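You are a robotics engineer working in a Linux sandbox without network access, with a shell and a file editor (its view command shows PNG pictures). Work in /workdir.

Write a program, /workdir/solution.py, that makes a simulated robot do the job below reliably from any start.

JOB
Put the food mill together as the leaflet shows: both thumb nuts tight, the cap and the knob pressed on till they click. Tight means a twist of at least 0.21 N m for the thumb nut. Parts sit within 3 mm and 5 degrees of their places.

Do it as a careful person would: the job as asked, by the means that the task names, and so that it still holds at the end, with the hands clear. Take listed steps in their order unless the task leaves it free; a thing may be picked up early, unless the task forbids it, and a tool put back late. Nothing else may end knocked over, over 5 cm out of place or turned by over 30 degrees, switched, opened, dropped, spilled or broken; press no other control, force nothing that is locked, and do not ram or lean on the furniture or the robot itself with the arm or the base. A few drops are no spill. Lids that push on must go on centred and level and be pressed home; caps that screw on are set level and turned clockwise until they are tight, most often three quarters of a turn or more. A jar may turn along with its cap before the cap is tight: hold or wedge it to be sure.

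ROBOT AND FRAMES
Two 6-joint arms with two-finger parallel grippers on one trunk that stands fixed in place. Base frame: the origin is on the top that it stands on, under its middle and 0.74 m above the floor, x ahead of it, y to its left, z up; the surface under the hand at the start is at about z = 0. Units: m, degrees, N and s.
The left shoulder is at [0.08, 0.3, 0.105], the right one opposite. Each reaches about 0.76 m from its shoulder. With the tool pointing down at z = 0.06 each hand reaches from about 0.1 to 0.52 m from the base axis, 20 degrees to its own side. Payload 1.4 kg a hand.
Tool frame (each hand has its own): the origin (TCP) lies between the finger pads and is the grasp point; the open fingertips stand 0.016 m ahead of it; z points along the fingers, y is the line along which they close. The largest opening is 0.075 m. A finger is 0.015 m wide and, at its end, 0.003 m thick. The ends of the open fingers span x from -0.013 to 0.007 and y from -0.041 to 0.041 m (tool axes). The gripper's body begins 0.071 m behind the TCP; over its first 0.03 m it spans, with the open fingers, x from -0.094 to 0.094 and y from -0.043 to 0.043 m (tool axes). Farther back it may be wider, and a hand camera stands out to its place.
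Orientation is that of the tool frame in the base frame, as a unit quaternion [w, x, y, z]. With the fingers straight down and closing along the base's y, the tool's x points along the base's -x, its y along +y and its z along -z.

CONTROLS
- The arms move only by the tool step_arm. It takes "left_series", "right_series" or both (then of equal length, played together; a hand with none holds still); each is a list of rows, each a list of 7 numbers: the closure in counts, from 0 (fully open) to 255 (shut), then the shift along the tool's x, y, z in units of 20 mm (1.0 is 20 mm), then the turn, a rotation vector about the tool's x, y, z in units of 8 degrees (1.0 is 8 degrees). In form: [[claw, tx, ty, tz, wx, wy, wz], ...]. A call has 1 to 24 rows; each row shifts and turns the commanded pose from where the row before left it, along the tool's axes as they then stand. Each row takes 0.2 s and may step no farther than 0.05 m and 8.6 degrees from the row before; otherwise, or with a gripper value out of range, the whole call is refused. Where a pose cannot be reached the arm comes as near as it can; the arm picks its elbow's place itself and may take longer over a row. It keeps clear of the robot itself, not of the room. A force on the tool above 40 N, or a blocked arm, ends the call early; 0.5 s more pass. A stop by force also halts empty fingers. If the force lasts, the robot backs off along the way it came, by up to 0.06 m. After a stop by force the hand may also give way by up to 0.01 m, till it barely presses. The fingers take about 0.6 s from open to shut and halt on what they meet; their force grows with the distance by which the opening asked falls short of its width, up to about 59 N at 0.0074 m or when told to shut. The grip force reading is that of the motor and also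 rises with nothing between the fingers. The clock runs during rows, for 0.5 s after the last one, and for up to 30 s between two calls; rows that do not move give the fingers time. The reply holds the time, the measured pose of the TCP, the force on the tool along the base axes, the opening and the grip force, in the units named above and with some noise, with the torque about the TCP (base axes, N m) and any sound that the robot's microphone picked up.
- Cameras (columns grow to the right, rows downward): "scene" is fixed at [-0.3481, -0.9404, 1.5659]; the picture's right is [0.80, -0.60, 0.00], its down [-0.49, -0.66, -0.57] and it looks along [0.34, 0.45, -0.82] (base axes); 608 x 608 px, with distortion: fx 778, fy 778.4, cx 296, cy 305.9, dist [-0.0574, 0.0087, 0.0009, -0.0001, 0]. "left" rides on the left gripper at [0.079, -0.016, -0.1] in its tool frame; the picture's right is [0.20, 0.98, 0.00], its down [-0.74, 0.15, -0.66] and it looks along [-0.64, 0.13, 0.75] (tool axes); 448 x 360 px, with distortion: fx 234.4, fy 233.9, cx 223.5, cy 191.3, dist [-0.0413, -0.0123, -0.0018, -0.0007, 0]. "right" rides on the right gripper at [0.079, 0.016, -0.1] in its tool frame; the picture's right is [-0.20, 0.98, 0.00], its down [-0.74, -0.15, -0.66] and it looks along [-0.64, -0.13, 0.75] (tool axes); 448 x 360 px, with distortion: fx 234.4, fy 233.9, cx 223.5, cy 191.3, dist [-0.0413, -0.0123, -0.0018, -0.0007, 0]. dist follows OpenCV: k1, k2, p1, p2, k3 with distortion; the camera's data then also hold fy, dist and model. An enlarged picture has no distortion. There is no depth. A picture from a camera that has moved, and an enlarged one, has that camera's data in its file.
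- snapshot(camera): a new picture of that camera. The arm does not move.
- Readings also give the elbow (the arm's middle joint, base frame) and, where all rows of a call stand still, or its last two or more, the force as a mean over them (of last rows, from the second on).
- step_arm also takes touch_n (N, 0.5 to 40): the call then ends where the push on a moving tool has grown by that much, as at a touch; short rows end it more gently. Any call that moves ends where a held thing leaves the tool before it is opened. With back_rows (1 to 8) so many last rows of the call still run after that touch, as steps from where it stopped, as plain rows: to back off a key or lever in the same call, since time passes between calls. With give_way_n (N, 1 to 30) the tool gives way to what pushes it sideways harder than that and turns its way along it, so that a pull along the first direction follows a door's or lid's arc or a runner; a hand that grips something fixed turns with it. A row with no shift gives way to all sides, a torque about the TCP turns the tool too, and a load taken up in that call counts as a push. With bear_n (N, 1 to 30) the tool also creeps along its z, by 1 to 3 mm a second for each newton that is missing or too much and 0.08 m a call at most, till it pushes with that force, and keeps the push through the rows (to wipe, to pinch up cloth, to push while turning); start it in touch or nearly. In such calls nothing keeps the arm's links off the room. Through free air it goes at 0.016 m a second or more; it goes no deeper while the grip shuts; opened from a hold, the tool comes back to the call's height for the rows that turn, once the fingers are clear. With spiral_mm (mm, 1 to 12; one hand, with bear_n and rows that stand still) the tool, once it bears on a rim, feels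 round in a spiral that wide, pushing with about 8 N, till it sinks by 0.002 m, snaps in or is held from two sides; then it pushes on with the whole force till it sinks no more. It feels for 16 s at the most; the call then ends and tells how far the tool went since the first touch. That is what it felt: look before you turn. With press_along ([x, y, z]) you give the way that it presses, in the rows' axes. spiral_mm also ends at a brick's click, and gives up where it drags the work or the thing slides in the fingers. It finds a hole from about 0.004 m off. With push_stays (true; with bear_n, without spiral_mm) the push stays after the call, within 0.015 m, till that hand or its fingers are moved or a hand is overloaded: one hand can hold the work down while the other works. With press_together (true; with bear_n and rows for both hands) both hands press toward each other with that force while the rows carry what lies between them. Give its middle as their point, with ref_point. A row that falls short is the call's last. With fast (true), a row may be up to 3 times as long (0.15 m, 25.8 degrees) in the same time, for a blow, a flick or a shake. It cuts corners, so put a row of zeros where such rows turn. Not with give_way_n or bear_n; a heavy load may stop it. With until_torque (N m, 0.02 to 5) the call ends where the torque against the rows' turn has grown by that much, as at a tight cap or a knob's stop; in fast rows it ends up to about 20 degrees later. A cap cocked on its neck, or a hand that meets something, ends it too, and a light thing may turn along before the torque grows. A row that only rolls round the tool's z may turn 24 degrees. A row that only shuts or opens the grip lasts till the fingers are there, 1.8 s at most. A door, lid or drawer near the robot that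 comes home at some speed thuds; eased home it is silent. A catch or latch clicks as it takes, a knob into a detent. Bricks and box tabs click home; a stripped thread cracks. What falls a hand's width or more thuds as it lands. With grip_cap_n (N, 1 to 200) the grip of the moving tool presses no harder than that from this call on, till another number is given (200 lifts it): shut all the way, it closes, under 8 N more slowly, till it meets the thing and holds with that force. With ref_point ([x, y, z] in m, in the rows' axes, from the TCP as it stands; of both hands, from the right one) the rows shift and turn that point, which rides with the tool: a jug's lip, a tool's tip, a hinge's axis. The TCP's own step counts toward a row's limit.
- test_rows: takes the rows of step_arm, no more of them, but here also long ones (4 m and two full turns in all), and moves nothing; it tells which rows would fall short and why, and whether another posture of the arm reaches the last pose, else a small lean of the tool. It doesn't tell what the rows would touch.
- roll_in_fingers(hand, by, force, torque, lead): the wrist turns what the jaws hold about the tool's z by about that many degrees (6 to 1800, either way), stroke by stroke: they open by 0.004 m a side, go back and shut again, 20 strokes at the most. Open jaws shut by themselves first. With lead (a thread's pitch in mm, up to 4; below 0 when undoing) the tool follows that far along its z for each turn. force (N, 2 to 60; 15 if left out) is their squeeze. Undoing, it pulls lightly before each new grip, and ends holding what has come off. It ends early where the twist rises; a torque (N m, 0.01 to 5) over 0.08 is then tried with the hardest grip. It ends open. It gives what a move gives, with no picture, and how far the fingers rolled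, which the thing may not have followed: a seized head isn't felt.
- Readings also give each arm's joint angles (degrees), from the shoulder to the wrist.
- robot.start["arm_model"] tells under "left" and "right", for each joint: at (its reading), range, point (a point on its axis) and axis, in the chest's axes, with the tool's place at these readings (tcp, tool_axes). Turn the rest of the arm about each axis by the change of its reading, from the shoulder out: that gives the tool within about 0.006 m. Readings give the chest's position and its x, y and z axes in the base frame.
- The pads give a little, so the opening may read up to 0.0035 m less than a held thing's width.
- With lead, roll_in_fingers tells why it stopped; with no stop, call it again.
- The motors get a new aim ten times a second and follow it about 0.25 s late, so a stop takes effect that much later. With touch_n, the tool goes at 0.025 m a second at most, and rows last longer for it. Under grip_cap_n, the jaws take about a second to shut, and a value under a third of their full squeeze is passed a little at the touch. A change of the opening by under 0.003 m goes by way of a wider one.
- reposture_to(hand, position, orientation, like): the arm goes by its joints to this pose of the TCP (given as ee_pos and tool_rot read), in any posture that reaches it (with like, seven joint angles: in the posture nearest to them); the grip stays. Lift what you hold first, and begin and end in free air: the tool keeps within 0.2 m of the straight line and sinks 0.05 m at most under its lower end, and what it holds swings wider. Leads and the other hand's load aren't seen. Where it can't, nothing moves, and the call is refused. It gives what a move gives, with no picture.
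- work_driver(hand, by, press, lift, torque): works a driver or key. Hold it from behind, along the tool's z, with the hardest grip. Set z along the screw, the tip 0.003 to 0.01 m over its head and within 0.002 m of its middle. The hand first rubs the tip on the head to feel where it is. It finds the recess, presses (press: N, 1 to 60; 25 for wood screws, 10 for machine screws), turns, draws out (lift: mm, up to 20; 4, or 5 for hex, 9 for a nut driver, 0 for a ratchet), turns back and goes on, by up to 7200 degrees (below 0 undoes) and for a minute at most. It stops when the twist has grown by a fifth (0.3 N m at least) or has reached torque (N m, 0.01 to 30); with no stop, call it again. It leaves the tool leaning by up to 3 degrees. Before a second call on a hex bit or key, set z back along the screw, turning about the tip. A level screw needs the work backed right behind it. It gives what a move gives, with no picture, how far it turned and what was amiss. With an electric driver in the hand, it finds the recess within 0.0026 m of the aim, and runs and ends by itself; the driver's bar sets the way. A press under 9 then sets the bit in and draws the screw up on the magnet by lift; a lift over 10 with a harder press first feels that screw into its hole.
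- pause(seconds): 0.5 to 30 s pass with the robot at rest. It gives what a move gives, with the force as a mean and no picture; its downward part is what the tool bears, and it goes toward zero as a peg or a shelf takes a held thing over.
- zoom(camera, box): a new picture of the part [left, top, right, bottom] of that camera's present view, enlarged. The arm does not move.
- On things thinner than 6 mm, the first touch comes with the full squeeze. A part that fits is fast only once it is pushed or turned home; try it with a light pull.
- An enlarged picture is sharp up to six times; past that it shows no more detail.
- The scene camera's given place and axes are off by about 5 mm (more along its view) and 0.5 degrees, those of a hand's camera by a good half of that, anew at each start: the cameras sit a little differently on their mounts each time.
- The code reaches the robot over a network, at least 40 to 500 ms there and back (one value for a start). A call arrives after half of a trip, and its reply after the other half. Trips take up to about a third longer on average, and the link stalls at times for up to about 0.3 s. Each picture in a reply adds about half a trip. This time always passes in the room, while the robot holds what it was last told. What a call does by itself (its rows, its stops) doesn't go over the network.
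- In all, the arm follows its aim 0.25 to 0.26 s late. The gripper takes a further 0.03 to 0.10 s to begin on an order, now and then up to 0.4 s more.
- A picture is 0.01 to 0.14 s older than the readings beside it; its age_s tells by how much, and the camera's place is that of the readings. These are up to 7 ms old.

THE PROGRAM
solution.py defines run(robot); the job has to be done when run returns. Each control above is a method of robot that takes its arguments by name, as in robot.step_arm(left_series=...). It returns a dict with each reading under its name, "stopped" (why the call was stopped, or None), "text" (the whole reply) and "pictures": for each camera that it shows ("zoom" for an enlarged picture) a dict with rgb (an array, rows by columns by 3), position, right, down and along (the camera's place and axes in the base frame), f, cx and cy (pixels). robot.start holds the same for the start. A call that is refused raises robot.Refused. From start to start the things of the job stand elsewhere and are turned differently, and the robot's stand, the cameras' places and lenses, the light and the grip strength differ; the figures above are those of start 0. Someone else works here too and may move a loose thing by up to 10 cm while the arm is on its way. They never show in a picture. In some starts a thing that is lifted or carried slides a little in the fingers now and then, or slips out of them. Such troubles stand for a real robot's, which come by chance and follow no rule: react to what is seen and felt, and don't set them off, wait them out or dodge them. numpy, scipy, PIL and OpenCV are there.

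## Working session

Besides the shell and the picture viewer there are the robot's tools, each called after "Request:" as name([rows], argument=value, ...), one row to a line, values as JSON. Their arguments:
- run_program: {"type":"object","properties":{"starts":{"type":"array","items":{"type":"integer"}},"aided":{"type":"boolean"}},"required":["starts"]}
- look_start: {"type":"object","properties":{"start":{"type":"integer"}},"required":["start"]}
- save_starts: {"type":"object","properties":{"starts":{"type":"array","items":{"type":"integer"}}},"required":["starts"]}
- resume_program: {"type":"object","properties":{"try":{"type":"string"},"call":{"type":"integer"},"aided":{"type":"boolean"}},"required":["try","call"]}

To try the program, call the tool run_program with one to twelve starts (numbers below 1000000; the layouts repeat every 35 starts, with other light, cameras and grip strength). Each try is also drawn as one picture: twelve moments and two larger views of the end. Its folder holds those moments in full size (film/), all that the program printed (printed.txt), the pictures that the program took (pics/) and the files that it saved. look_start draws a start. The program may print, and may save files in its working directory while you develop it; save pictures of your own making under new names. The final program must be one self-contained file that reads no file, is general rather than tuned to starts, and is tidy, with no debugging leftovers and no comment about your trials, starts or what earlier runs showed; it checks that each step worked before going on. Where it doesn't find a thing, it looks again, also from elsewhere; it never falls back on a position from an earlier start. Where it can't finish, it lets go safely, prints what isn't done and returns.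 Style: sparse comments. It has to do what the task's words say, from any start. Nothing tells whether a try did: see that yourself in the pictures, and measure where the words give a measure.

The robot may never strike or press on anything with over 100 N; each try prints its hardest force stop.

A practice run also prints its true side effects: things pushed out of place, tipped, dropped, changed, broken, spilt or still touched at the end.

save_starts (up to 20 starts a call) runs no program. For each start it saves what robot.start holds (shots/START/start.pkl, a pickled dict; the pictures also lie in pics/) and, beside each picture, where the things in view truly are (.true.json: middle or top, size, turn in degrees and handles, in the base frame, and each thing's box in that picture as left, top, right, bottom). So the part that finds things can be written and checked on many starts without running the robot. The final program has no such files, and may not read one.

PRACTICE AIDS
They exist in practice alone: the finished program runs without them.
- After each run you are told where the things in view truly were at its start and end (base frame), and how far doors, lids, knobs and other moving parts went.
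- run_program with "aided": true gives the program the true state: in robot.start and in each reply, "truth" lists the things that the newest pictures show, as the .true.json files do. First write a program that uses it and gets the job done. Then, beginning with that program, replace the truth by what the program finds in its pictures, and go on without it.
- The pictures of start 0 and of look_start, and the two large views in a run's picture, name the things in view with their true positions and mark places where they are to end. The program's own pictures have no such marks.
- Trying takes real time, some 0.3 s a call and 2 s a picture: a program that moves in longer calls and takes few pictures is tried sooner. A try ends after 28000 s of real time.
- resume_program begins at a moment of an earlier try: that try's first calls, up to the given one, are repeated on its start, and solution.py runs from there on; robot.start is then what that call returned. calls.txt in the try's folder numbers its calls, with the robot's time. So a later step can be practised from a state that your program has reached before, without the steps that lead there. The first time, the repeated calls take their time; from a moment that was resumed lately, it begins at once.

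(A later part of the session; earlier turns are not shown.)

```bash
cd /workdir; cat src/60_sight.py src/80_grips.py
```

```text
# ---------------------------------------------------------------- looking

def rig_colours(rgb):
    """Masks of the board's green and the foot's red."""
    r, g, b = np.moveaxis(cv2.blur(rgb, (3, 3)).astype(np.float32) + 2, -1, 0)
    return (g > 1.12 * r) & (g > 1.06 * b), (r > 1.45 * g) & (r * b > 1.45 * g * g) & (r > 45)


def overhead(view, image, z, shrink=1):
    """The image laid out on the grid's cells at this height; 0 outside the view."""
    H = view.on_level(z) @ FROM_CELL @ np.diag([shrink, shrink, 1])
    size = GRID[1] // shrink, GRID[0] // shrink
    out = cv2.warpPerspective(image, H, size, flags=cv2.INTER_NEAREST | cv2.WARP_INVERSE_MAP)
    rows, columns = np.arange(size[1], dtype=np.float32), np.arange(size[0], dtype=np.float32)
    depth = np.add.outer(np.float32(H[2, 1]) * rows + np.float32(H[2, 2]), np.float32(H[2, 0]) * columns)
    return out * ((depth > 0.02) & (depth < (0.5 if view.arm else 9)))


class Sight:
    """The cameras, their calibration, and the moves that looking takes."""

    def __init__(self, robot):
        self.robot, self.arms = robot, []
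        self.arms += [Arm(robot, name, self.report) for name in ('left', 'right')]
        self.wholes = {arm: View(robot.start['pictures'][arm.name if arm else 'scene']) for arm in self.arms + [None]}
        self.mast = Body(Mesh(*[rod(*piece) for piece in MAST]), np.eye(4))
        self.scene_fix, self.foot, self.board = np.eye(4), None, None
        self.parts, self.loads, self.pools, self.ceiling = [], {}, {}, 0.115
        near = np.min([norm(places() - arm.base[:2], axis=-1) for arm in self.arms], axis=0) < 0.43
        self.clutter = self.unseen = np.where(near, 0.16, 0.3).astype(np.float32)
        self.slopes, self.squeeze, self.sounds = self.clutter, None, []

    def report(self, reply):
        for arm in self.arms:
            if arm.name + '_ee_pos' in reply:
                arm.read(reply)
        self.sounds += [sound for sound in ('snap', 'click', 'pop') if sound in str(reply.get('heard'))]
        log('HEARD', reply['heard']) if reply.get('heard') else None  # DEV

    def other(self, arm):
        return self.arms[arm is self.arms[0]]

    def standing(self, but=()):
        return [b for b in [self.foot] + self.parts if b is not None and b not in but]

    def heights(self, but=()):
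        """Around a part in a tight spot, the clutter is taken at its lowest likely height."""
        tight = self.squeeze is not None and norm(places() - self.squeeze[:2], axis=-1) < 0.16
        return stamp(np.maximum(np.where(tight, self.slopes, self.clutter), self.ceiling), self.standing(but))

    def space(self, arm, but=()):
        return Space(self.heights(but), arm, self.other(arm))

    def snap(self, arm, box=None):
        """A picture from this arm's camera (None: the scene camera), enlarged if a box is given."""
        name = arm.name if arm else 'scene'
        reply = self.robot.snapshot(camera=name) if box is None else self.robot.zoom(camera=name, box=box)
        self.report(reply)
        view = View(reply['pictures'][name if box is None else 'zoom'])
        view.screens = [self.mast] + [b for a in self.arms for b in a.bodies()[:3 if a is arm else None]]
        if arm:
            view.arm, view.q, view.width = arm, arm.solve(shift(arm.drift) @ view.T @ inv(arm.given_lens)), arm.width
            self.repose(view)
        else:
            view.T = self.scene_fix @ view.T
        keep_view(view)  # DEV
        return view

    def repose(self, view):
        arm = view.arm
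        view.T = arm.tool(view.q + arm.offset) @ arm.lens
        view.riders = [(arm.hand(view.width), inv(arm.lens))]

    def open_to(self, camera, point, radius, carrier):
        """How much of the place around the point the robot leaves open to a camera with this pose."""
        P = move(inv(camera), point + radius * SIDES[::8] * [1, 1, 0.6])
        screens = [(b.mesh, inv(camera) @ b.T) for a in self.arms if a is not carrier for b in a.bodies()]
        screens += [(carrier.hand(), inv(carrier.lens))] if carrier else []
        return 1 - np.any([hidden(P, mesh, M, 0) for mesh, M in screens], axis=0).mean()

    def zoom(self, arm, point, radius):
        """An enlarged picture around the point; None if that is out of view."""
        whole = self.wholes[arm]
        camera = arm.tool() @ arm.lens if arm else self.scene_fix @ whole.T
        P = move(inv(camera), point)
        if P[2] < 0.03 or not whole.shows(whole.pixel(P), 8) or self.open_to(camera, point, radius / 2, arm) < 0.15:
            return None
        half = np.clip(whole.f * radius * norm(P) / P[2] ** 2 / whole.size[1], 1 / 12, 0.5) * whole.size
        u = np.clip(whole.pixel(P), half, whole.size - half)
        return self.snap(arm, np.round(np.r_[u - half, u + half]).astype(int).tolist())

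    def go(self, arm, goal, space=None):
        """Takes a free way to this posture; False if there is none."""
        load, space = self.loads.get(arm), space or self.space(arm)
        for shyness in (0.003, 0.012, 0.02, 0.03):
            if abs(arm.q - goal).max() < 1.5 * DEG:
                return True
            arm.anchor()
            way = space.route(goal, load, shyness)
            if way is None:
                return False
            dense = np.vstack([np.linspace(a, b, 24 // len(way) + 1)[1:] for a, b in zip([arm.q] + way, way)])
            if (space.from_robot(dense).min() > 0.035 or arm.allows(dense)) and all(self.reach(arm, q) for q in way):
                return True
        return False

    def reach(self, arm, q):
        """One leg of a way; False if the robot's own guard ends it early."""
        if arm.glide([q], 0.75 if arm in self.loads else 1.0)['stopped']:
            raise Trouble(f'the {arm.name} arm met something on its way')
        log('fell short', (arm.q - q) / DEG) if arm.adrift or abs(arm.q - q).max() > 4 * DEG else None  # DEV
        return not arm.adrift and norm(arm.balls(arm.q)[0] - arm.balls(q)[0], axis=1).max() < 0.025

    def pool(self, arm):
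        if arm not in self.pools:
            self.pools[arm] = postures(arm)
        return self.pools[arm]

    def outlooks(self, arm, space, point, near, far, spare=0.03):
        """Free postures whose camera has the point in the open part of its picture."""
        q, cameras = self.pool(arm)
        P = ((point - cameras[:, :3, 3])[:, None] @ cameras[:, :3, :3])[:, 0]
        x, y = P[:, 0] / P[:, 2], P[:, 1] / P[:, 2]
        good = (P[:, 2] > 0) & (abs(x) < 0.45) & (abs(y + 0.42) < 0.18) & (abs(norm(P, axis=1) - (near + far) / 2) < (far - near) / 2)
        k = rng.permutation(np.flatnonzero(good))[:500]
        k = k[space.clear(q[k], 0.02, load=self.loads.get(arm), shyness=0.006)]
        k = k[space.sees(cameras[k, :3, 3], point, spare)] if spare else k
        return q[k], cameras[k]

    def rise_from_start(self):
        for arm in self.arms:
            T = arm.tool()
            outward = unit((T[:3, 3] - arm.base) * [1, 1, 0])
            arm.straight(rise(0.02) @ T, 0.5)
            arm.straight(shift(0.11 * UP - 0.03 * outward) @ spin(22 * DEG * np.cross(outward, UP), T[:3, 3]) @ T, 0.7)

    def sweep(self, arm, bearings):
        """Pictures from high up, all round the arm's own base."""
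        views = []
        for k, bearing in enumerate(bearings):
            way = 1 - 2 * (k % 2)
            q = np.array([-arm.side * bearing, -32 + 6 * way, 108 - 4 * way, 80, 8 * way, -14 * way]) * DEG
            if self.go(arm, q):
                views.append(self.snap(arm))
        return views

    def find_foot(self, views):
        """The pose at which the foot covers most red and its board most green."""
        red, green, seen = np.zeros((3, GRID[0] // 4, GRID[1] // 4), np.float32)
        for view in views:
            shown = 1 - view.mask(view.obstacles(()))
            for total, mask in zip((green, red, seen), (*rig_colours(view.rgb), 1)):
                total += overhead(view, shown * mask, 0.022, 4)
        red, green, best = red / (seen + 0.5), green / (seen + 0.5), (0.0, None)
        around = (np.moveaxis(np.indices((121, 121)), 0, -1) - 60) * 4 * CELL
        for yaw in degrees(0, 360, 5):
            x, y = np.moveaxis(around @ turn(2, yaw)[:2, :2], -1, 0) / MM
            foot, board = (abs(x) < 124) & (abs(y) < 69), (abs(x) < 408) & (abs(y - 65) < 153)
            rim = (abs(x) < 170) & (abs(y) < 115) & ~foot
            score = (cv2.filter2D(red, -1, (foot / foot.sum() - rim / rim.sum()).astype(np.float32), borderType=0)
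                     + cv2.filter2D(green, -1, ((board & ~foot) / board.sum()).astype(np.float32), borderType=0))
            at = np.unravel_index(score.argmax(), score.shape)
            if score[at] > best[0]:
                best = score[at], shift([*(CORNER + 4 * CELL * np.array(at)), 0]) @ turn(2, yaw)
        log('foot', float(best[0]), best[1][:2, 3], rotvec(best[1]) / DEG)  # DEV
        if best[0] > 0.6:
            self.foot, self.board = Body(FOOT, best[1], 'foot'), Body(BOARD, best[1].copy(), 'board')
        return self.foot is not None

    def calibrate_lens(self, arm, views):
        """Finds where the camera truly sits from the fingers in its pictures."""
        width = views[0].width / MM
        fingers = Body(Mesh(jaw(1, width, True), jaw(-1, width, True)), np.eye(4))
        for view in views:
            view.T, view.riders, view.screens, view.kept = arm.given_lens.copy(), [], [], view.screens
        shifts = lattice(6 * MM, 0.5 * MM) @ arm.given_lens[:3, :3].T
        best = sum(votes(view, fingers.mesh, fingers.T[None], shifts, 0.5 * MM) for view in views).argmax()
        carry(views, shift(-shifts[best]))
        mount = loose(views, views[0].T[:3, 3], [2.5, 2.5, 5], 0.15, views[0].T[:3, :3])
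        outlines = align([(view, fingers) for view in views], [mount], (8, 5, 3, 3), pixels=True)
        arm.lens = views[0].T
        log('lens', arm.name, (arm.lens - arm.given_lens)[:3, 3] / MM, float(agreement(outlines)))  # DEV
        for view in views:
            view.screens = view.kept
            self.repose(view)

    def calibrate(self, views, rounds):
        """Fits joint offsets, scene camera and foot to all these views. rounds: lists of reaches in pixels."""
        rig, plate = [self.foot, self.board], Body(Mesh(FOOT_PLATE), None)
        masks = {}

        def paint(view, body):
            if view not in masks:
                green, red = rig_colours(view.rgb)
                masks[view] = [cv2.GaussianBlur(cv2.morphologyEx(np.uint8(m) * 200, cv2.MORPH_CLOSE, np.ones((5, 5))), (0, 0), 1.2)
                               for m in (red, red | green)]
            return masks[view][body is self.board]

        for reaches in rounds:
            coarse, plate.T = reaches[0] > 10, self.foot.T.copy()
            joints = [Freedom({v: arm.sway(v.q + arm.offset) for v in views if v.arm is arm}, DOUBT, arm.errors)
                      for arm in self.arms]
            scene = [v for v in views if not v.arm]
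            before = scene[0].T
            freedoms = joints + [loose(rig + [plate], self.foot.T[:3, 3], [30, 30, 0.5], [0.03, 0.03, 5]),
                                 loose(scene, before[:3, 3], 8, 0.7)]
            freedoms += [loose([v], v.T[:3, 3], 0.7, 0.2) for v in views if v.arm and not coarse]
            pairs = [(v, b) for v in views for b in (plate if coarse else self.foot, self.board)]
            others = () if coarse else self.standing() + [self.board]
            outlines = align(pairs, freedoms, reaches, others, paint if coarse else None, pixels=True)
            self.scene_fix = scene[0].T @ inv(before) @ self.scene_fix
            for arm, freedom in zip(self.arms, joints):
                arm.correct(freedom.x)
            for view in views:
                if view.arm:
                    self.repose(view)
            log('cal', reaches, *[np.round(a.errors / np.repeat([DEG, MM], [6, 3]), 1) for a in self.arms], self.foot.T[:3, 3], rotvec(self.foot.T)[2] / DEG, float(agreement(outlines)))  # DEV
        spots = (places() - self.board.middle[:2]) @ self.board.T[:2, :2]
        self.floor = np.float32(BOARD_TOP * MM * (abs(spots) < np.ptp(BOARD.points, axis=0)[:2] / 2).all(2))
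        self.pools = {}
        return agreement([o for o in outlines if o.body is self.foot])

    def park(self, arm):
        """Draws the arm back, turned away from the other one."""
        return self.go(arm, arm.parked)


# ---------------------------------------------------------------- ways to hold the parts

class Grip:
    """A family of grasps (tool poses in the part's frame). Lengths are given in mm and angles in degrees.

    steep: the largest pitch at which the part can be set on its seat. hinge: the part's axis to tip it about.
    """

    def __init__(self, kind, width, opening, frames, pitches, aheads, steep=90, hinge=1, askew=False):
        self.kind, self.width, self.opening, self.hinge, self.askew = kind, width * MM, opening * MM, hinge, askew
        self.narrow = self.width + (7 + 3 * askew) * MM       # the least opening that goes round the part
        pitch, ahead = (np.tile(a.ravel(), len(frames)) for a in np.meshgrid(pitches, aheads))
        grasps = np.repeat(frames, len(pitch) // len(frames), 0) @ DOWN @ turn(1, pitch * DEG) @ rise(-ahead * MM)
        grasps = grasps @ shift([4 * MM * askew, 0, 0])
        hand, near = gripper(opening, 1).dots(6 * MM), cKDTree(SHAPES[kind].dots(3 * MM))
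        free = near.query(move(grasps, hand), distance_upper_bound=0.01)[0].min(1) > 2 * MM
        self.grasps, pitch = grasps[free], abs(pitch[free])
        self.costs = np.minimum(pitch, 180 - pitch) / 40 + (ahead[free] - min(aheads)) / 8 + 8 * askew * abs(self.grasps[:, 2, 1])
        self.seat_costs = np.where(pitch <= steep, 2 * pitch / steep, np.inf)

    def holds(self, width):
        return max(self.width - 5 * MM, 1.1 * MM) < width < self.width + (3.5 + 7 * self.askew) * MM

    def only(self, chosen):
        few = copy.copy(self)
        few.grasps = self.grasps[chosen]
        return few


def axial(*heights):
    return rise(np.multiply(heights, MM))


def on_rim(radius, height, slope, bearings):
    at = shift([0, radius * MM, height * MM]) @ turn(0, -slope * DEG)
    return each(turn(2, bearings), each(at, HALVES) @ shift([-3 * MM, 0, 0]))


def along(xs, height, rolls=(0,)):
    return each(shift([[x * MM, 0, height * MM] for x in xs]), each(turn(0, np.multiply(rolls, DEG)), HALVES))


def askew(height):
    return axial(height) @ turn(0, np.array([-25, -13, 0, 13, 25]) * DEG)


def reversible(turns, length):
    return np.vstack([turns, each(rise(length * MM) @ turn(0, np.pi), turns)])


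ROUND, HALVES, QUARTERS = (turn(2, degrees(0, 360, step)) for step in (15, 180, 90))
ALL_WAYS = np.r_[-180:180:7.5]
UNROUND = {'hopper': HALVES, 'paddle': HALVES, 'bridge': reversible(HALVES, 10), 'crank': ROUND[:1]}
SYMMETRIES = {**dict.fromkeys(SHAPES, ROUND), 'tube': reversible(ROUND, 95), 'bush': reversible(ROUND, 27), **UNROUND}
GRIPS = {kind: Grip(kind, *rest) for kind, *rest in [
    ('tube', 21.7, 38, axial(62, 76), np.r_[-90:91:7.5], [4]),
    ('bowl', 4, 26, on_rim(65.3, 36.5, 21.5, 0), np.r_[-40:41:8], [8]),
    ('hopper', 2.5, 26, on_rim(74.2, 50.2, 32.5, degrees(-52, 53, 13)), np.r_[-40:41:8], [8]),
    ('sieve', 12.2, 28, axial(11), np.r_[-45:46:7.5], [9.5, 12]),
    ('paddle', 12.8, 28, each(axial(50), ROUND[:12]), np.r_[-75:76:7.5], [4]),
    ('bush', 23.8, 38, axial(15), np.r_[-90:91:7.5], [4, 7, 10]),
    ('bridge', 27.7, 44, along([0, -25, 25], 5), np.r_[-35:36:5], [5, 8, 13]),
    ('nut', 29.8, 44, axial(11), np.r_[ALL_WAYS, -4, 4, -11, 11], [7, 9.5, 12], 11),
    ('crank', 24.2, 38, along([28], 5.5), np.r_[-35:36:5], [6, 9, 12.5]),
    ('knob', 29.8, 44, axial(27), ALL_WAYS, [4, 8], 53),
    ('cap', 21.8, 36, axial(8), ALL_WAYS, [8, 10, 12.5], 53)]}
# Grips that only serve to set a part down again: out of a tight spot, or right side up.
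MAKESHIFTS = [
    Grip('bush', 23.8, 42, askew(15), ALL_WAYS, [8, 13, 18], askew=True),
    Grip('nut', 29.8, 44, askew(11), ALL_WAYS, [11, 14], askew=True),
    Grip('knob', 29.8, 46, askew(27), ALL_WAYS, [8, 13], askew=True),
    Grip('cap', 21.8, 37, askew(9), ALL_WAYS, [12, 14.5], askew=True),
    Grip('sieve', 2.7, 20, shift([37 * MM, 0, 1.35 * MM]) @ turn(1, np.pi / 2) @ QUARTERS[1::2], np.r_[-45:46:9], [7]),
    Grip('bridge', 10, 28, along([-25, 25], 5, [-90, 90]), np.r_[-30:31:10], [6], hinge=0),
    Grip('crank', 10.9, 28, along([28], 5.5, [-90, 90]), np.r_[-30:31:10], [7], hinge=0),
    Grip('crank', 24.2, 38, along([28], 5.5, [180]), np.r_[-40:41:10], [7, 11], hinge=0)]
# From how far tipped a part that is let go falls onto its base (degrees).
RIGHTING = dict(tube=0, bowl=0, hopper=0, sieve=60, paddle=0, bush=20, bridge=52, nut=20, crank=50, knob=15, cap=24)


def equivalents(part):
    T = part.T
    if part.kind not in UNROUND and abs(T[2, 2]) < 0.99:
        T = T @ turn(2, np.arctan2(T[2, 1], T[2, 0]))
    return each(T, SYMMETRIES[part.kind])


def rate(space, grip, poses, travel=0.012, most_lean=6, wary=None):
    """Per pose of a part and grasp: how awkward it is to hold it there and raise it; inf where that cannot be done."""
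    arm, bridge = space.arm, grip.kind == 'bridge'
    tools, pivots = each(poses, grip.grasps), np.repeat(poses, len(grip.grasps), 0)
    q, costs, k = np.zeros((len(tools), 6)), np.zeros(len(tools)), np.flatnonzero(tools[:, 2, 2] < -0.4)
    q[k] = arm.solve(tools[k])
    k = k[arm.leeway(q[k]) > 1]
    gaps = space.from_robot(q[k], grip.opening)
    costs[k] = 60 * np.maximum(0.04 - gaps, 0) + 400 * np.maximum(0.012 - gaps, 0)
    k, hand = k[gaps > MM], arm.hand(grip.opening).dots(9 * MM)
    k = k[space.over(tools[k], arm.hand(grip.narrow).dots(9 * MM), 2 * MM) > MM]
    for stop, most, weight in ((rise(travel + 3 * MM) @ tools, most_lean, 0.5), (tools @ rise(-0.02), 12, 0),
                               (tools @ rise(-0.045), 20, 0)):
        about = pivots[k, :3, 3] + travel * UP if weight else stop[k, :3, 3]
        there, leans = arm.lean(stop[k], about, most, pivots[k, :3, 0] if weight and bridge else None)
        ok = np.isfinite(leans)
        ok[ok] = space.clear(there[ok], 2 * MM, grip.narrow, under=MM)
        k = k[ok]
        costs[k] += weight * leans[ok] + 2 / (2 + arm.leeway(there[ok]))
    costs[k] += 8 / (2 + arm.leeway(q[k])) + abs(q[k, 4:]) @ [0.8, 0.3]
    costs[k] += 25 * np.maximum(norm(tools[k, :2, 3] - arm.base[:2], axis=1) - 0.45, 0)
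    for margin, penalty in ((2, 2.5), (4, 1.2), (6, 0.6), (10, 0.3)):
        costs[k] += penalty * (space.over(tools[k], hand, margin * MM) < MM)
    if wary:
        costs[k] += 100 * np.maximum(-wary.over(tools[k], hand, 4 * MM), 0)
    out = np.full(len(tools), np.inf)
    out[k] = costs[k]
    return out.reshape(len(poses), -1)
```

```bash
cd /workdir; cat src/70_survey.py
```

```text
# ---------------------------------------------------------------- finding the parts

SHOWN, GROUND, FOREIGN, DARK, PALE, RED, TAN = 1 << np.arange(7, dtype=np.uint8)


def leaning(tilts, step=15, spins=(0,)):
    """Attitudes with these tilts toward all sides, about a step apart, each at these spins (degrees)."""
    counts = [max(round(360 * np.sin(tilt * DEG) / step), 1) for tilt in tilts]
    sides = [turn(2, np.arange(n) * 2 * np.pi / n) for n in counts]
    leans = np.vstack([Z @ turn(1, tilt * DEG) @ inv(Z) for Z, tilt in zip(sides, tilts)])
    return each(leans, turn(2, np.multiply(spins, DEG)))


def rolled(rolls, yaws):
    return each(turn(2, np.multiply(yaws, DEG)), turn(0, np.multiply(rolls, DEG)))


# Per kind: its tint and, for each way to lie, the blot that it makes (height, half length, radius in mm) and its attitudes.
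LOOKS = {
    'bowl': (PALE, [(38, 0, 60, leaning([0, 8], 8))]),
    'bridge': (RED, [(15, 104, 12, rolled([0, 90], np.arange(-6, 7, 1.5)))]),
    'hopper': (FOREIGN, [(52, 0, 72, leaning([0, 9], 9, range(0, 180, 4)))]),
    'sieve': (PALE, [(4, 0, 44, leaning([0, 7, 14, 21, 153], 7))]),
    'paddle': (DARK, [(10, 0, 34, leaning([0, 8, 16, 24, 32, 62], 9, range(0, 180, 12)))]),
    'tube': (DARK, [(60, 0, 10, leaning([0])), (11, 38, 10, turn(2, degrees(-10, 11, 4)) @ turn(1, np.pi / 2))]),
    'crank': (PALE, [(18, 30, 11, rolled([0, 90, -90], np.r_[-15:16:5, 165:196:5]))]),
    'knob': (TAN, [(20, 0, 12, leaning([0, 79, 180]))]),
    'bush': (PALE, [(26, 0, 11, leaning([0])), (14, 0, 12, leaning([35, 90]))]),
    'nut': (DARK, [(10, 0, 12, leaning([0, 18, 35, 90, 145, 180], 18))]),
    'cap': (RED, [(9, 0, 10, leaning([0, 35, 90, 180], 20))]),
}
COUNTS = {kind: 2 if kind in ('tube', 'nut') else 1 for kind in LOOKS}


def hues(rgb):
    """Red over green, blue over green and brightness, as logarithms."""
    r, g, b = np.moveaxis(np.log(cv2.blur(rgb, (3, 3)).astype(np.float32) + 6), -1, 0)
    return np.dstack([r - g, b - g, (r + g + b) / 3])


def grow(mask, by):
    size = np.ones((2 * abs(by) + 1,) * 2, np.uint8)
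    return (cv2.dilate if by > 0 else cv2.erode)(np.uint8(mask), size) > 0


def facing(view, point):
    """How well a view shows this point: its pixels per mm there, 0 if hidden."""
    P = move(inv(view.T), point)
    u = view.pixel(P)
    if P[2] < 0.03 or not view.shows(u, 6) or not view.flags[int(u[1]), int(u[0])] & SHOWN:
        return 0.0
    return view.f * MM / norm(P)


class Survey(Sight):
    """Knows where the parts lie and how high everything else is."""

    def sample_wood(self, views):
        spots = move(self.board.T, rng.uniform([-0.4, -0.15, 0], [0.4, -0.1, 0], (900, 3)))
        found = {}
        for view in views:
            u = view.project(spots)
            x, y = u[view.shows(u)].astype(int).T
            found.setdefault(view.arm, []).append(hues(view.rgb)[y, x][view.mask(view.obstacles(()))[y, x] == 0])
        overall = np.median(np.vstack([c for some in found.values() for c in some]), axis=0)
        self.wood = {arm: np.median(np.vstack(some + [[overall] * 50]), axis=0) for arm, some in found.items()}

    def shows_board(self, view, z):
        back = np.linalg.inv(view.on_level(z)).astype(np.float32)
        v, u = np.indices(view.size[::-1], np.float32)
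        x, y, w = [a * u + b * v + c for a, b, c in back]
        return (w > 0) & (self.floor.ravel()[cells(np.dstack([x, y]) / np.maximum(w, 0.1)[..., None])] > 0)

    def tint(self, view):
        """Sorts the view's pixels by colour."""
        warm, blue, light = np.moveaxis(hues(view.rgb) - self.wood[view.arm].astype(np.float32), -1, 0)
        board, rim = self.shows_board(view, 0) | self.shows_board(view, BOARD_TOP * MM), int(view.f / 80) + 1
        plain = (blue > -0.14) & (blue < 0.1) & (warm < 0.17) & (light > -1.15)
        green, wood = (warm < -0.33) & grow(board, rim), (blue - warm < 0.15) & ~grow(board, -rim)
        ground = plain & (green | wood | grow(board, rim) & ~grow(board, -rim))
        _, labels, stats, _ = cv2.connectedComponentsWithStats(np.uint8(grow(ground, -1)), connectivity=4)
        wide = (labels > 0) & (stats[labels, cv2.CC_STAT_AREA] > 1500)
        shown = ~grow(view.mask(view.obstacles(())), 2) & (view.rgb.max(2) > 0)
        red = warm > 0.35
        view.flags = shown * (SHOWN + GROUND * wide + FOREIGN * ~ground + RED * red
                              + DARK * (~ground & ~red & (light < -0.45))
                              + PALE * (~ground & ~red & (light > -0.15) & (blue > 0.03))
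                              + TAN * ((blue < -0.13) & (warm > -0.12) & ~red & (light > -0.9)))
        return view

    def carve(self, views):
        """Lowers the clutter wherever bare ground was seen through the air."""
        heights = np.full(GRID, 1.0, np.float32)
        for z in np.array([130, 100, 80, 64, 48, 36, 26, BOARD_TOP, 8, 0]) * MM:
            votes, looks = np.zeros((2, *GRID), np.uint8)
            for flags in (overhead(view, view.flags, z) for view in views if view.arm):
                votes += flags & GROUND > 0
                looks += flags & SHOWN
            heights[(votes > looks // 5) & (z > self.floor - MM)] = z
        self.unseen = np.minimum(self.unseen, heights)
        self.tidy()

    def tidy(self):
        """Takes what is known out of the clutter. Nothing is taken to rise steeply from open ground."""
        known = self.shadow(self.standing())
        for arm in self.arms:
            known |= norm(places() - arm.base[:2], axis=-1) < 0.075
        clutter = cv2.morphologyEx(self.unseen * ~known, cv2.MORPH_OPEN, np.ones((3, 3)))
        inland = cv2.distanceTransform(np.uint8(clutter > self.floor + MM), cv2.DIST_L2, 5) * CELL
        self.clutter = np.minimum(clutter, 0.065 + 2 * inland).clip(self.floor)
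        self.slopes = np.minimum(clutter, 1.3 * inland).clip(self.floor)

    def shadow(self, bodies):
        """The ground that these bodies hide."""
        under = stamp(np.zeros(GRID), bodies) > 0
        return grow(under, 4) | grow(under, 12) & (self.floor > 0)

    def tour(self, arm, spots, most, seen):
        """Pictures that together show the spots from several sides. seen: the cameras that looked before."""
        space = self.space(arm)
        q, cameras = self.pool(arm)
        k = rng.permutation(len(q))[:2500]
        k = k[space.clear(q[k], 0.02, load=self.loads.get(arm), shyness=0.012)][:700]
        q, cameras = q[k], np.concatenate([cameras[k], np.reshape(seen, (-1, 4, 4))])
        P = move(inv(cameras), spots)
        x, y, rays = P[..., 0] / P[..., 2], P[..., 1] / P[..., 2], unit(cameras[:, None, :3, 3] - spots)
        worth = ((P[..., 2] > 0.1) & (abs(x) < 0.85) & (abs(y + 0.48) < 0.28) & (rays[..., 2] > 0.5)
                 ) * np.clip((0.46 - norm(P, axis=2)) / 0.16, 0, 1)
        want, chosen = np.ones_like(worth), []

        def spend(k):
            want[:] *= 1 - worth[k] * (0.4 + 0.6 * np.clip(1 - angle(rays, rays[k]) / (35 * DEG), 0, 1))

        for k in range(len(q), len(cameras)):
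            spend(k)
        for _ in range(most if len(q) else 0):
            gains = (worth * want).sum(1)[:len(q)]
            if gains.max() < 0.022 * len(spots):
                break
            chosen.append(gains.argmax())
            spend(chosen[-1])
        views = []
        while chosen:
            k = min(chosen, key=lambda k: abs((q[k] - arm.q) * [2, 1, 1, 1, 1, 1]).max())
            chosen.remove(k)
            if self.go(arm, q[k], space):
                views.append(self.snap(arm))
        return views

    def shares(self, views, flag, height):
        """Per cell: the share of the views that show this flag at this height over the ground."""
        share = 0
        for floor in (0, BOARD_TOP * MM):
            hits, looks = np.zeros((2, *GRID), np.uint8)
            for view in views:
                flags = overhead(view, view.unknown, floor + height)
                hits += flags & flag > 0
                looks += flags & SHOWN
            share = share + hits / (looks + np.float32(0.7)) * (abs(self.floor - floor) < MM)
        return share

    def blots(self, views, bare, tint, height, half, radius):
        """Places and bearings at which most views show such a blot amid bare ground."""
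        step = 1 + (half + radius > 30)
        share, bare = (cv2.resize(np.float32(m), None, fx=1 / step, fy=1 / step, interpolation=cv2.INTER_AREA)
                       for m in (self.shares(views, tint, height * MM), bare))
        n = int((half + radius + 24) * MM / (step * CELL))
        around = (np.moveaxis(np.indices((2 * n + 1,) * 2), 0, -1) - n) * step * CELL / MM
        best, bearing = np.full((2, *share.shape), -1, np.float32)
        for yaw in degrees(0, 180, 5 if half else 180):
            x, y = np.moveaxis(around @ turn(2, yaw)[:2, :2], -1, 0)
            gap = np.hypot(np.maximum(abs(x) - half, 0), y) - radius
            inner, outer = (np.float32(m / m.sum()) for m in (gap < 0, (gap > 10) & (gap < 22)))
            score = cv2.filter2D(share, -1, inner - 0.7 * outer) * np.minimum(cv2.filter2D(bare, -1, outer) / 0.4, 1)
            bearing[score > best] = yaw
            best = np.maximum(best, score)
        apart = 2 * int((half + radius) * MM / (step * CELL)) + 1
        peaks = np.argwhere((best == cv2.dilate(best, np.ones((apart, apart)))) & (best > 0.12))
        return [(float(best[i, j]), CORNER + CELL * (step * np.array([i, j]) + (step - 1) / 2), float(bearing[i, j]))
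                for i, j in peaks]

    def likeness(self, body, views, others):
        """How well the views bear the body out, by its edges and by its tint."""
        scores = []
        for view in views:
            outline = Outline(view, body, others, 120)
            if len(outline) > 8 and outline.share > 0.3:
                outline.seek(3, view.rgb)
                x, y = np.round((outline.u * 3 + outline.u.mean(0)) / 4).astype(int).T
                share = (view.flags[y, x] & LOOKS[body.kind][0] > 0).mean()
                scores.append(outline.agreement().mean() * min(0.5 + share, 1))
        return np.sum(scores) / (len(scores) + 0.25)

    def fit(self, body, views, others, reaches, spread, tilt, count=100):
        """Fits the body to copies of the views; reaches in mm."""
        views = [copy.copy(view) for view in views]
        freedoms = [loose([body], body.middle, spread, tilt)] + [loose([v], v.T[:3, 3], 0.6, 0.2) for v in views]
        align([(v, body) for v in views], freedoms, reaches, others, count=count)
        return views

    def witnesses(self, views, kind, point, others, most=5):
        """The views that show such a part here best, from different sides."""
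        probe, chosen = Body(SHAPES[kind], shift(point - SHAPES[kind].middle)), []
        for view in sorted(views, key=lambda v: -facing(v, point)):
            if facing(view, point) and len(chosen) < most \
                    and all(angle(view.T[:3, 3] - point, v.T[:3, 3] - point) > 12 * DEG for v in chosen) \
                    and Outline(view, probe, others, 40).share > 0.55:
                chosen.append(view)
        return chosen

    def guesses(self, kind, attitudes, place, views):
        """The likeliest poses for a part that lies near this place, with their votes."""
        mesh = SHAPES[kind]
        grain = (3 if mesh.radius > 0.04 else 2) * MM
        poses = shift([*place, 0]) @ attitudes @ shift(-mesh.middle)
        poses = rise(-(poses[:, 2, :3] @ mesh.points.T).min(1) - poses[:, 2, 3]) @ poses
        ground = self.floor.ravel()[cells(place + lattice(mesh.radius + 0.01, mesh.radius / 3)[:, :2])]
        heights = np.arange(ground.min(), ground.max() + (0.013 if kind in ('bridge', 'crank') else MM), 4 * MM)
        shifts = lattice(6 * grain, grain, heights)
        score = np.mean([votes(v, mesh, poses, shifts, grain, v.unknown & SHOWN == 0) for v in views], axis=0)
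        best, out = score.max(1) - 0.8 * score.mean(), []
        for k in np.argsort(-best)[:40]:
            if len(out) < 4 and all(angle(poses[k, :3, 2], T[:3, 2]) > 12 * DEG for _, T in out):
                out.append((float(best[k]), shift(shifts[score[k].argmax()]) @ poses[k]))
        return [guess for guess in out if guess[0] > 0.7 * out[0][0]]

    def recognise(self, kind, poses, views, others):
        """The best fit that starts from one of these poses, and its likeness."""
        tried = []
        for T in poses:
            body = Body(SHAPES[kind], T, kind)
            near = [b for b in others if norm(b.middle - body.middle) < b.mesh.radius + 0.2]
            fitted = self.fit(body, views, near, (4, 2.5, 1.2), 3, 3)
            if kind in ('hopper', 'paddle'):
                find_spin(body, fitted, 90)
                fitted = self.fit(body, fitted, near, (2.5, 1.2), 2, 2)
            tried.append((body, self.likeness(body, fitted, near)))
        return max(tried, key=lambda found: found[1])

    def search(self, kind, views, count=1, near=None, but=()):
        """Finds so many parts of a kind that are not known yet."""
        tint, ways = LOOKS[kind]
        others, suspects, found = self.standing(but), [], []
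        for view in views:
            view.unknown = view.flags * ~grow(view.mask(view.obstacles(others)), 1)
        bare = grow(self.shares(views, GROUND, 0) > 0.2, 1)
        blots = [(*blot, way) for way in ways for blot in self.blots(views, bare, tint, *way[:3])]
        blots = [b for b in blots if (near is None or norm(b[1] - near[:2]) < 0.16)
                 and (abs((b[1] - self.board.middle[:2]) @ self.board.T[:2, :2]) < [0.62, 0.33]).all()]
        blots.sort(key=lambda blot: -blot[0])
        for strength, place, yaw, (height, *_, attitudes) in blots[:4 if SHAPES[kind].radius > 0.04 else 20]:
            if sum(s[0] > 0.42 for s in suspects) >= count + 1 or strength < 0.25 * blots[0][0]:
                break
            among = self.witnesses(views, kind, np.r_[place, self.floor.ravel()[cells(place)] + height * MM], others)
            if among:
                guesses = self.guesses(kind, turn(2, yaw) @ attitudes, place, among)
                mesh = SHAPES[kind]
                around = move(guesses[0][1], mesh.middle) + (mesh.radius + 4 * MM) * turn(2, degrees(0, 360, 15))[:, :3, 0]
                score = (guesses[0][0] + 0.2 * strength) * min(0.3 + bare.ravel()[cells(around)].mean(), 1)
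                suspects.append((score, strength, [T for _, T in guesses], among))
        for score, strength, poses, among in sorted(suspects, key=lambda s: -s[0])[:count + 2]:
            body, likeness = self.recognise(kind, poses, among, others)
            log('  blot', kind, strength, body.middle, float(score), float(likeness), len(among), len(suspects))  # DEV
            if likeness > 0.42:
                found.append((likeness + 2 * score, body))
        bodies = []
        for _, body in sorted(found, key=lambda f: -f[0]):
            if len(bodies) < count and all(norm(body.middle - b.middle) > 0.018 for b in bodies + others):
                bodies.append(body)
        return bodies

    def tumble(self, mesh, centre, reach, count):
        """Random poses in which a part might come to rest around this place."""
        relief = stamp(self.floor, self.standing()).ravel()
        dots = np.float32(mesh.dots(max(mesh.radius / 5, 6 * MM)) - mesh.heart)

        def landed(T):
            P = move(np.float32(T), dots)
            return rise((relief[cells(P)] - P[..., 2]).max(1)) @ T

        places = turn(2, rng.uniform(0, 2 * np.pi, count))[:, :3, 0] * reach * np.sqrt(rng.random((count, 1)))
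        T = landed(pose(Rotation.from_quat(rng.normal(size=(count, 4))).as_matrix(), centre + places))
        for step in np.geomspace(0.5, MM / mesh.radius, 26):
            jolts = pose(Rotation.from_rotvec(rng.normal(0, step, (count, 3))).as_matrix(), rng.normal(0, MM, (count, 3)))
            tried = landed(T @ jolts)
            lower = tried[:, 2, 3] < T[:, 2, 3]
            T[lower] = tried[lower]
        return T @ shift(-mesh.heart)

    def scan(self, kind, views, centre, reach):
        """Finds a fallen part by its edges alone, however it lies and on whatever. Gives a list of one or none."""
        mesh, others, views = SHAPES[kind], self.standing(), [copy.copy(view) for view in views]
        grain = (3 if mesh.radius > 0.04 else 2) * MM
        lower, upper = (edge(stamp(self.floor, others), np.ones((5, 5))).ravel() for edge in (cv2.erode, cv2.dilate))
        for view in views:
            view.maps, view.known = {}, view.mask(view.obstacles(()))
            for outline in (Outline(view, body, others, 900) for body in others):
                for x, y in np.round(outline.u).astype(int).tolist():
                    cv2.circle(view.known, (x, y), round(1.2 * outline.fine + 1), 1, -1)

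        def credit(poses):
            """Less than 1 for poses that sink into what stands there or float over it."""
            P = move(poses, mesh.dots(max(mesh.radius / 6, 5 * MM)))
            sunk, afloat = (lower[cells(P)] - P[..., 2]).max(1), (P[..., 2] - upper[cells(P)]).min(1)
            return 1 - 50 * np.clip(np.maximum(sunk - 3 * MM, afloat - 10 * MM), 0, 8 * MM)

        def likeliest(poses, shifts, count):
            score = sum(votes(view, mesh, poses, shifts, grain) for view in views)
            poses = shift(shifts[score.argmax(1)]) @ poses
            ranked, best = poses[np.argsort(-score.max(1) * credit(poses))], []
            while len(ranked) and len(best) < count:
                best.append(ranked[0])
                ranked = ranked[norm(move(ranked, mesh.middle) - move(ranked[0], mesh.middle), axis=1) > 3 * grain]
            return np.array(best)

        wide, close = lattice(3 * grain, grain, [-grain, 0, grain]), lattice(grain, grain, [-grain, 0, grain])
        poses = np.vstack([likeliest(self.tumble(mesh, centre, reach, 1500), wide, 20) for _ in range(18)])
        for jolt, count in ((3, 80), (10, 50), (8, 30), (6, 20), (8, 14), (4, 14), (2.5, 10), (1.5, 8)):
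            turns = rng.normal(0, min(jolt * MM / mesh.radius, 0.3), (6000 // len(poses), 3))
            turns[0] = 0
            jolts = pose(Rotation.from_rotvec(turns).as_matrix(), rng.permuted(turns, axis=1) * mesh.radius / 3)
            poses = likeliest(each(poses @ shift(mesh.heart), jolts) @ shift(-mesh.heart), close, count)
        found = [self.recognise(kind, [T], views, others) for T in poses]
        log('  scan', kind, *[f'{b.middle} {s:.2f}' for b, s in found[:4]], max(s for _, s in found))  # DEV
        body, likeness = max(found, key=lambda f: f[1] * credit(f[0].T[None])[0])
        return [body] * int(likeness > 0.4)

    def missing(self):
        held = self.parts + list(self.loads.values())
        return [(kind, n) for kind in COUNTS for n in [COUNTS[kind] - sum(b.kind == kind for b in held)] if n]

    def spots(self):
        return move(self.board.T, np.mgrid[-0.55:0.56:0.025, -0.17:0.26:0.025, 0.01:0.02].reshape(3, -1).T)

    def take_stock(self, views, near=None):
        self.carve([self.tint(view) for view in views])
        for kind, count in self.missing():
            self.parts += self.search(kind, views, count, near)
        self.tidy()

    def get_bearings(self):
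        """Calibrates the arms and finds the parts."""
        self.rise_from_start()
        views = []
        for bearings in ((-80, -50, -20, 10, 40, 68), (-65, -35, -5, 25, 55, 85)):
            for arm in self.arms:
                self.park(self.other(arm))
                own = self.sweep(arm, bearings)
                self.calibrate_lens(arm, own)
                views += own
                self.park(arm)
            views.append(self.snap(None))
            if self.find_foot(views):
                break
        else:
            raise Trouble('the foot of the mill is not to be seen')
        self.calibrate(views, [(40, 28), (20, 14), (7, 4)])
        self.sample_wood(views)
        self.carve([self.tint(view) for view in views])
        for arm in self.arms:
            views += self.tour(arm, self.spots(), 11, [view.T for view in views if view.arm])
            self.park(arm)
        if self.calibrate(views, [(16, 10), (7, 5), (4, 3)]) < 0.4:
            raise Trouble('the arms could not be calibrated')
        self.unseen = np.maximum(self.unseen, np.float32(0.16))
        self.take_stock(views)
        self.ceiling = 0.0
```

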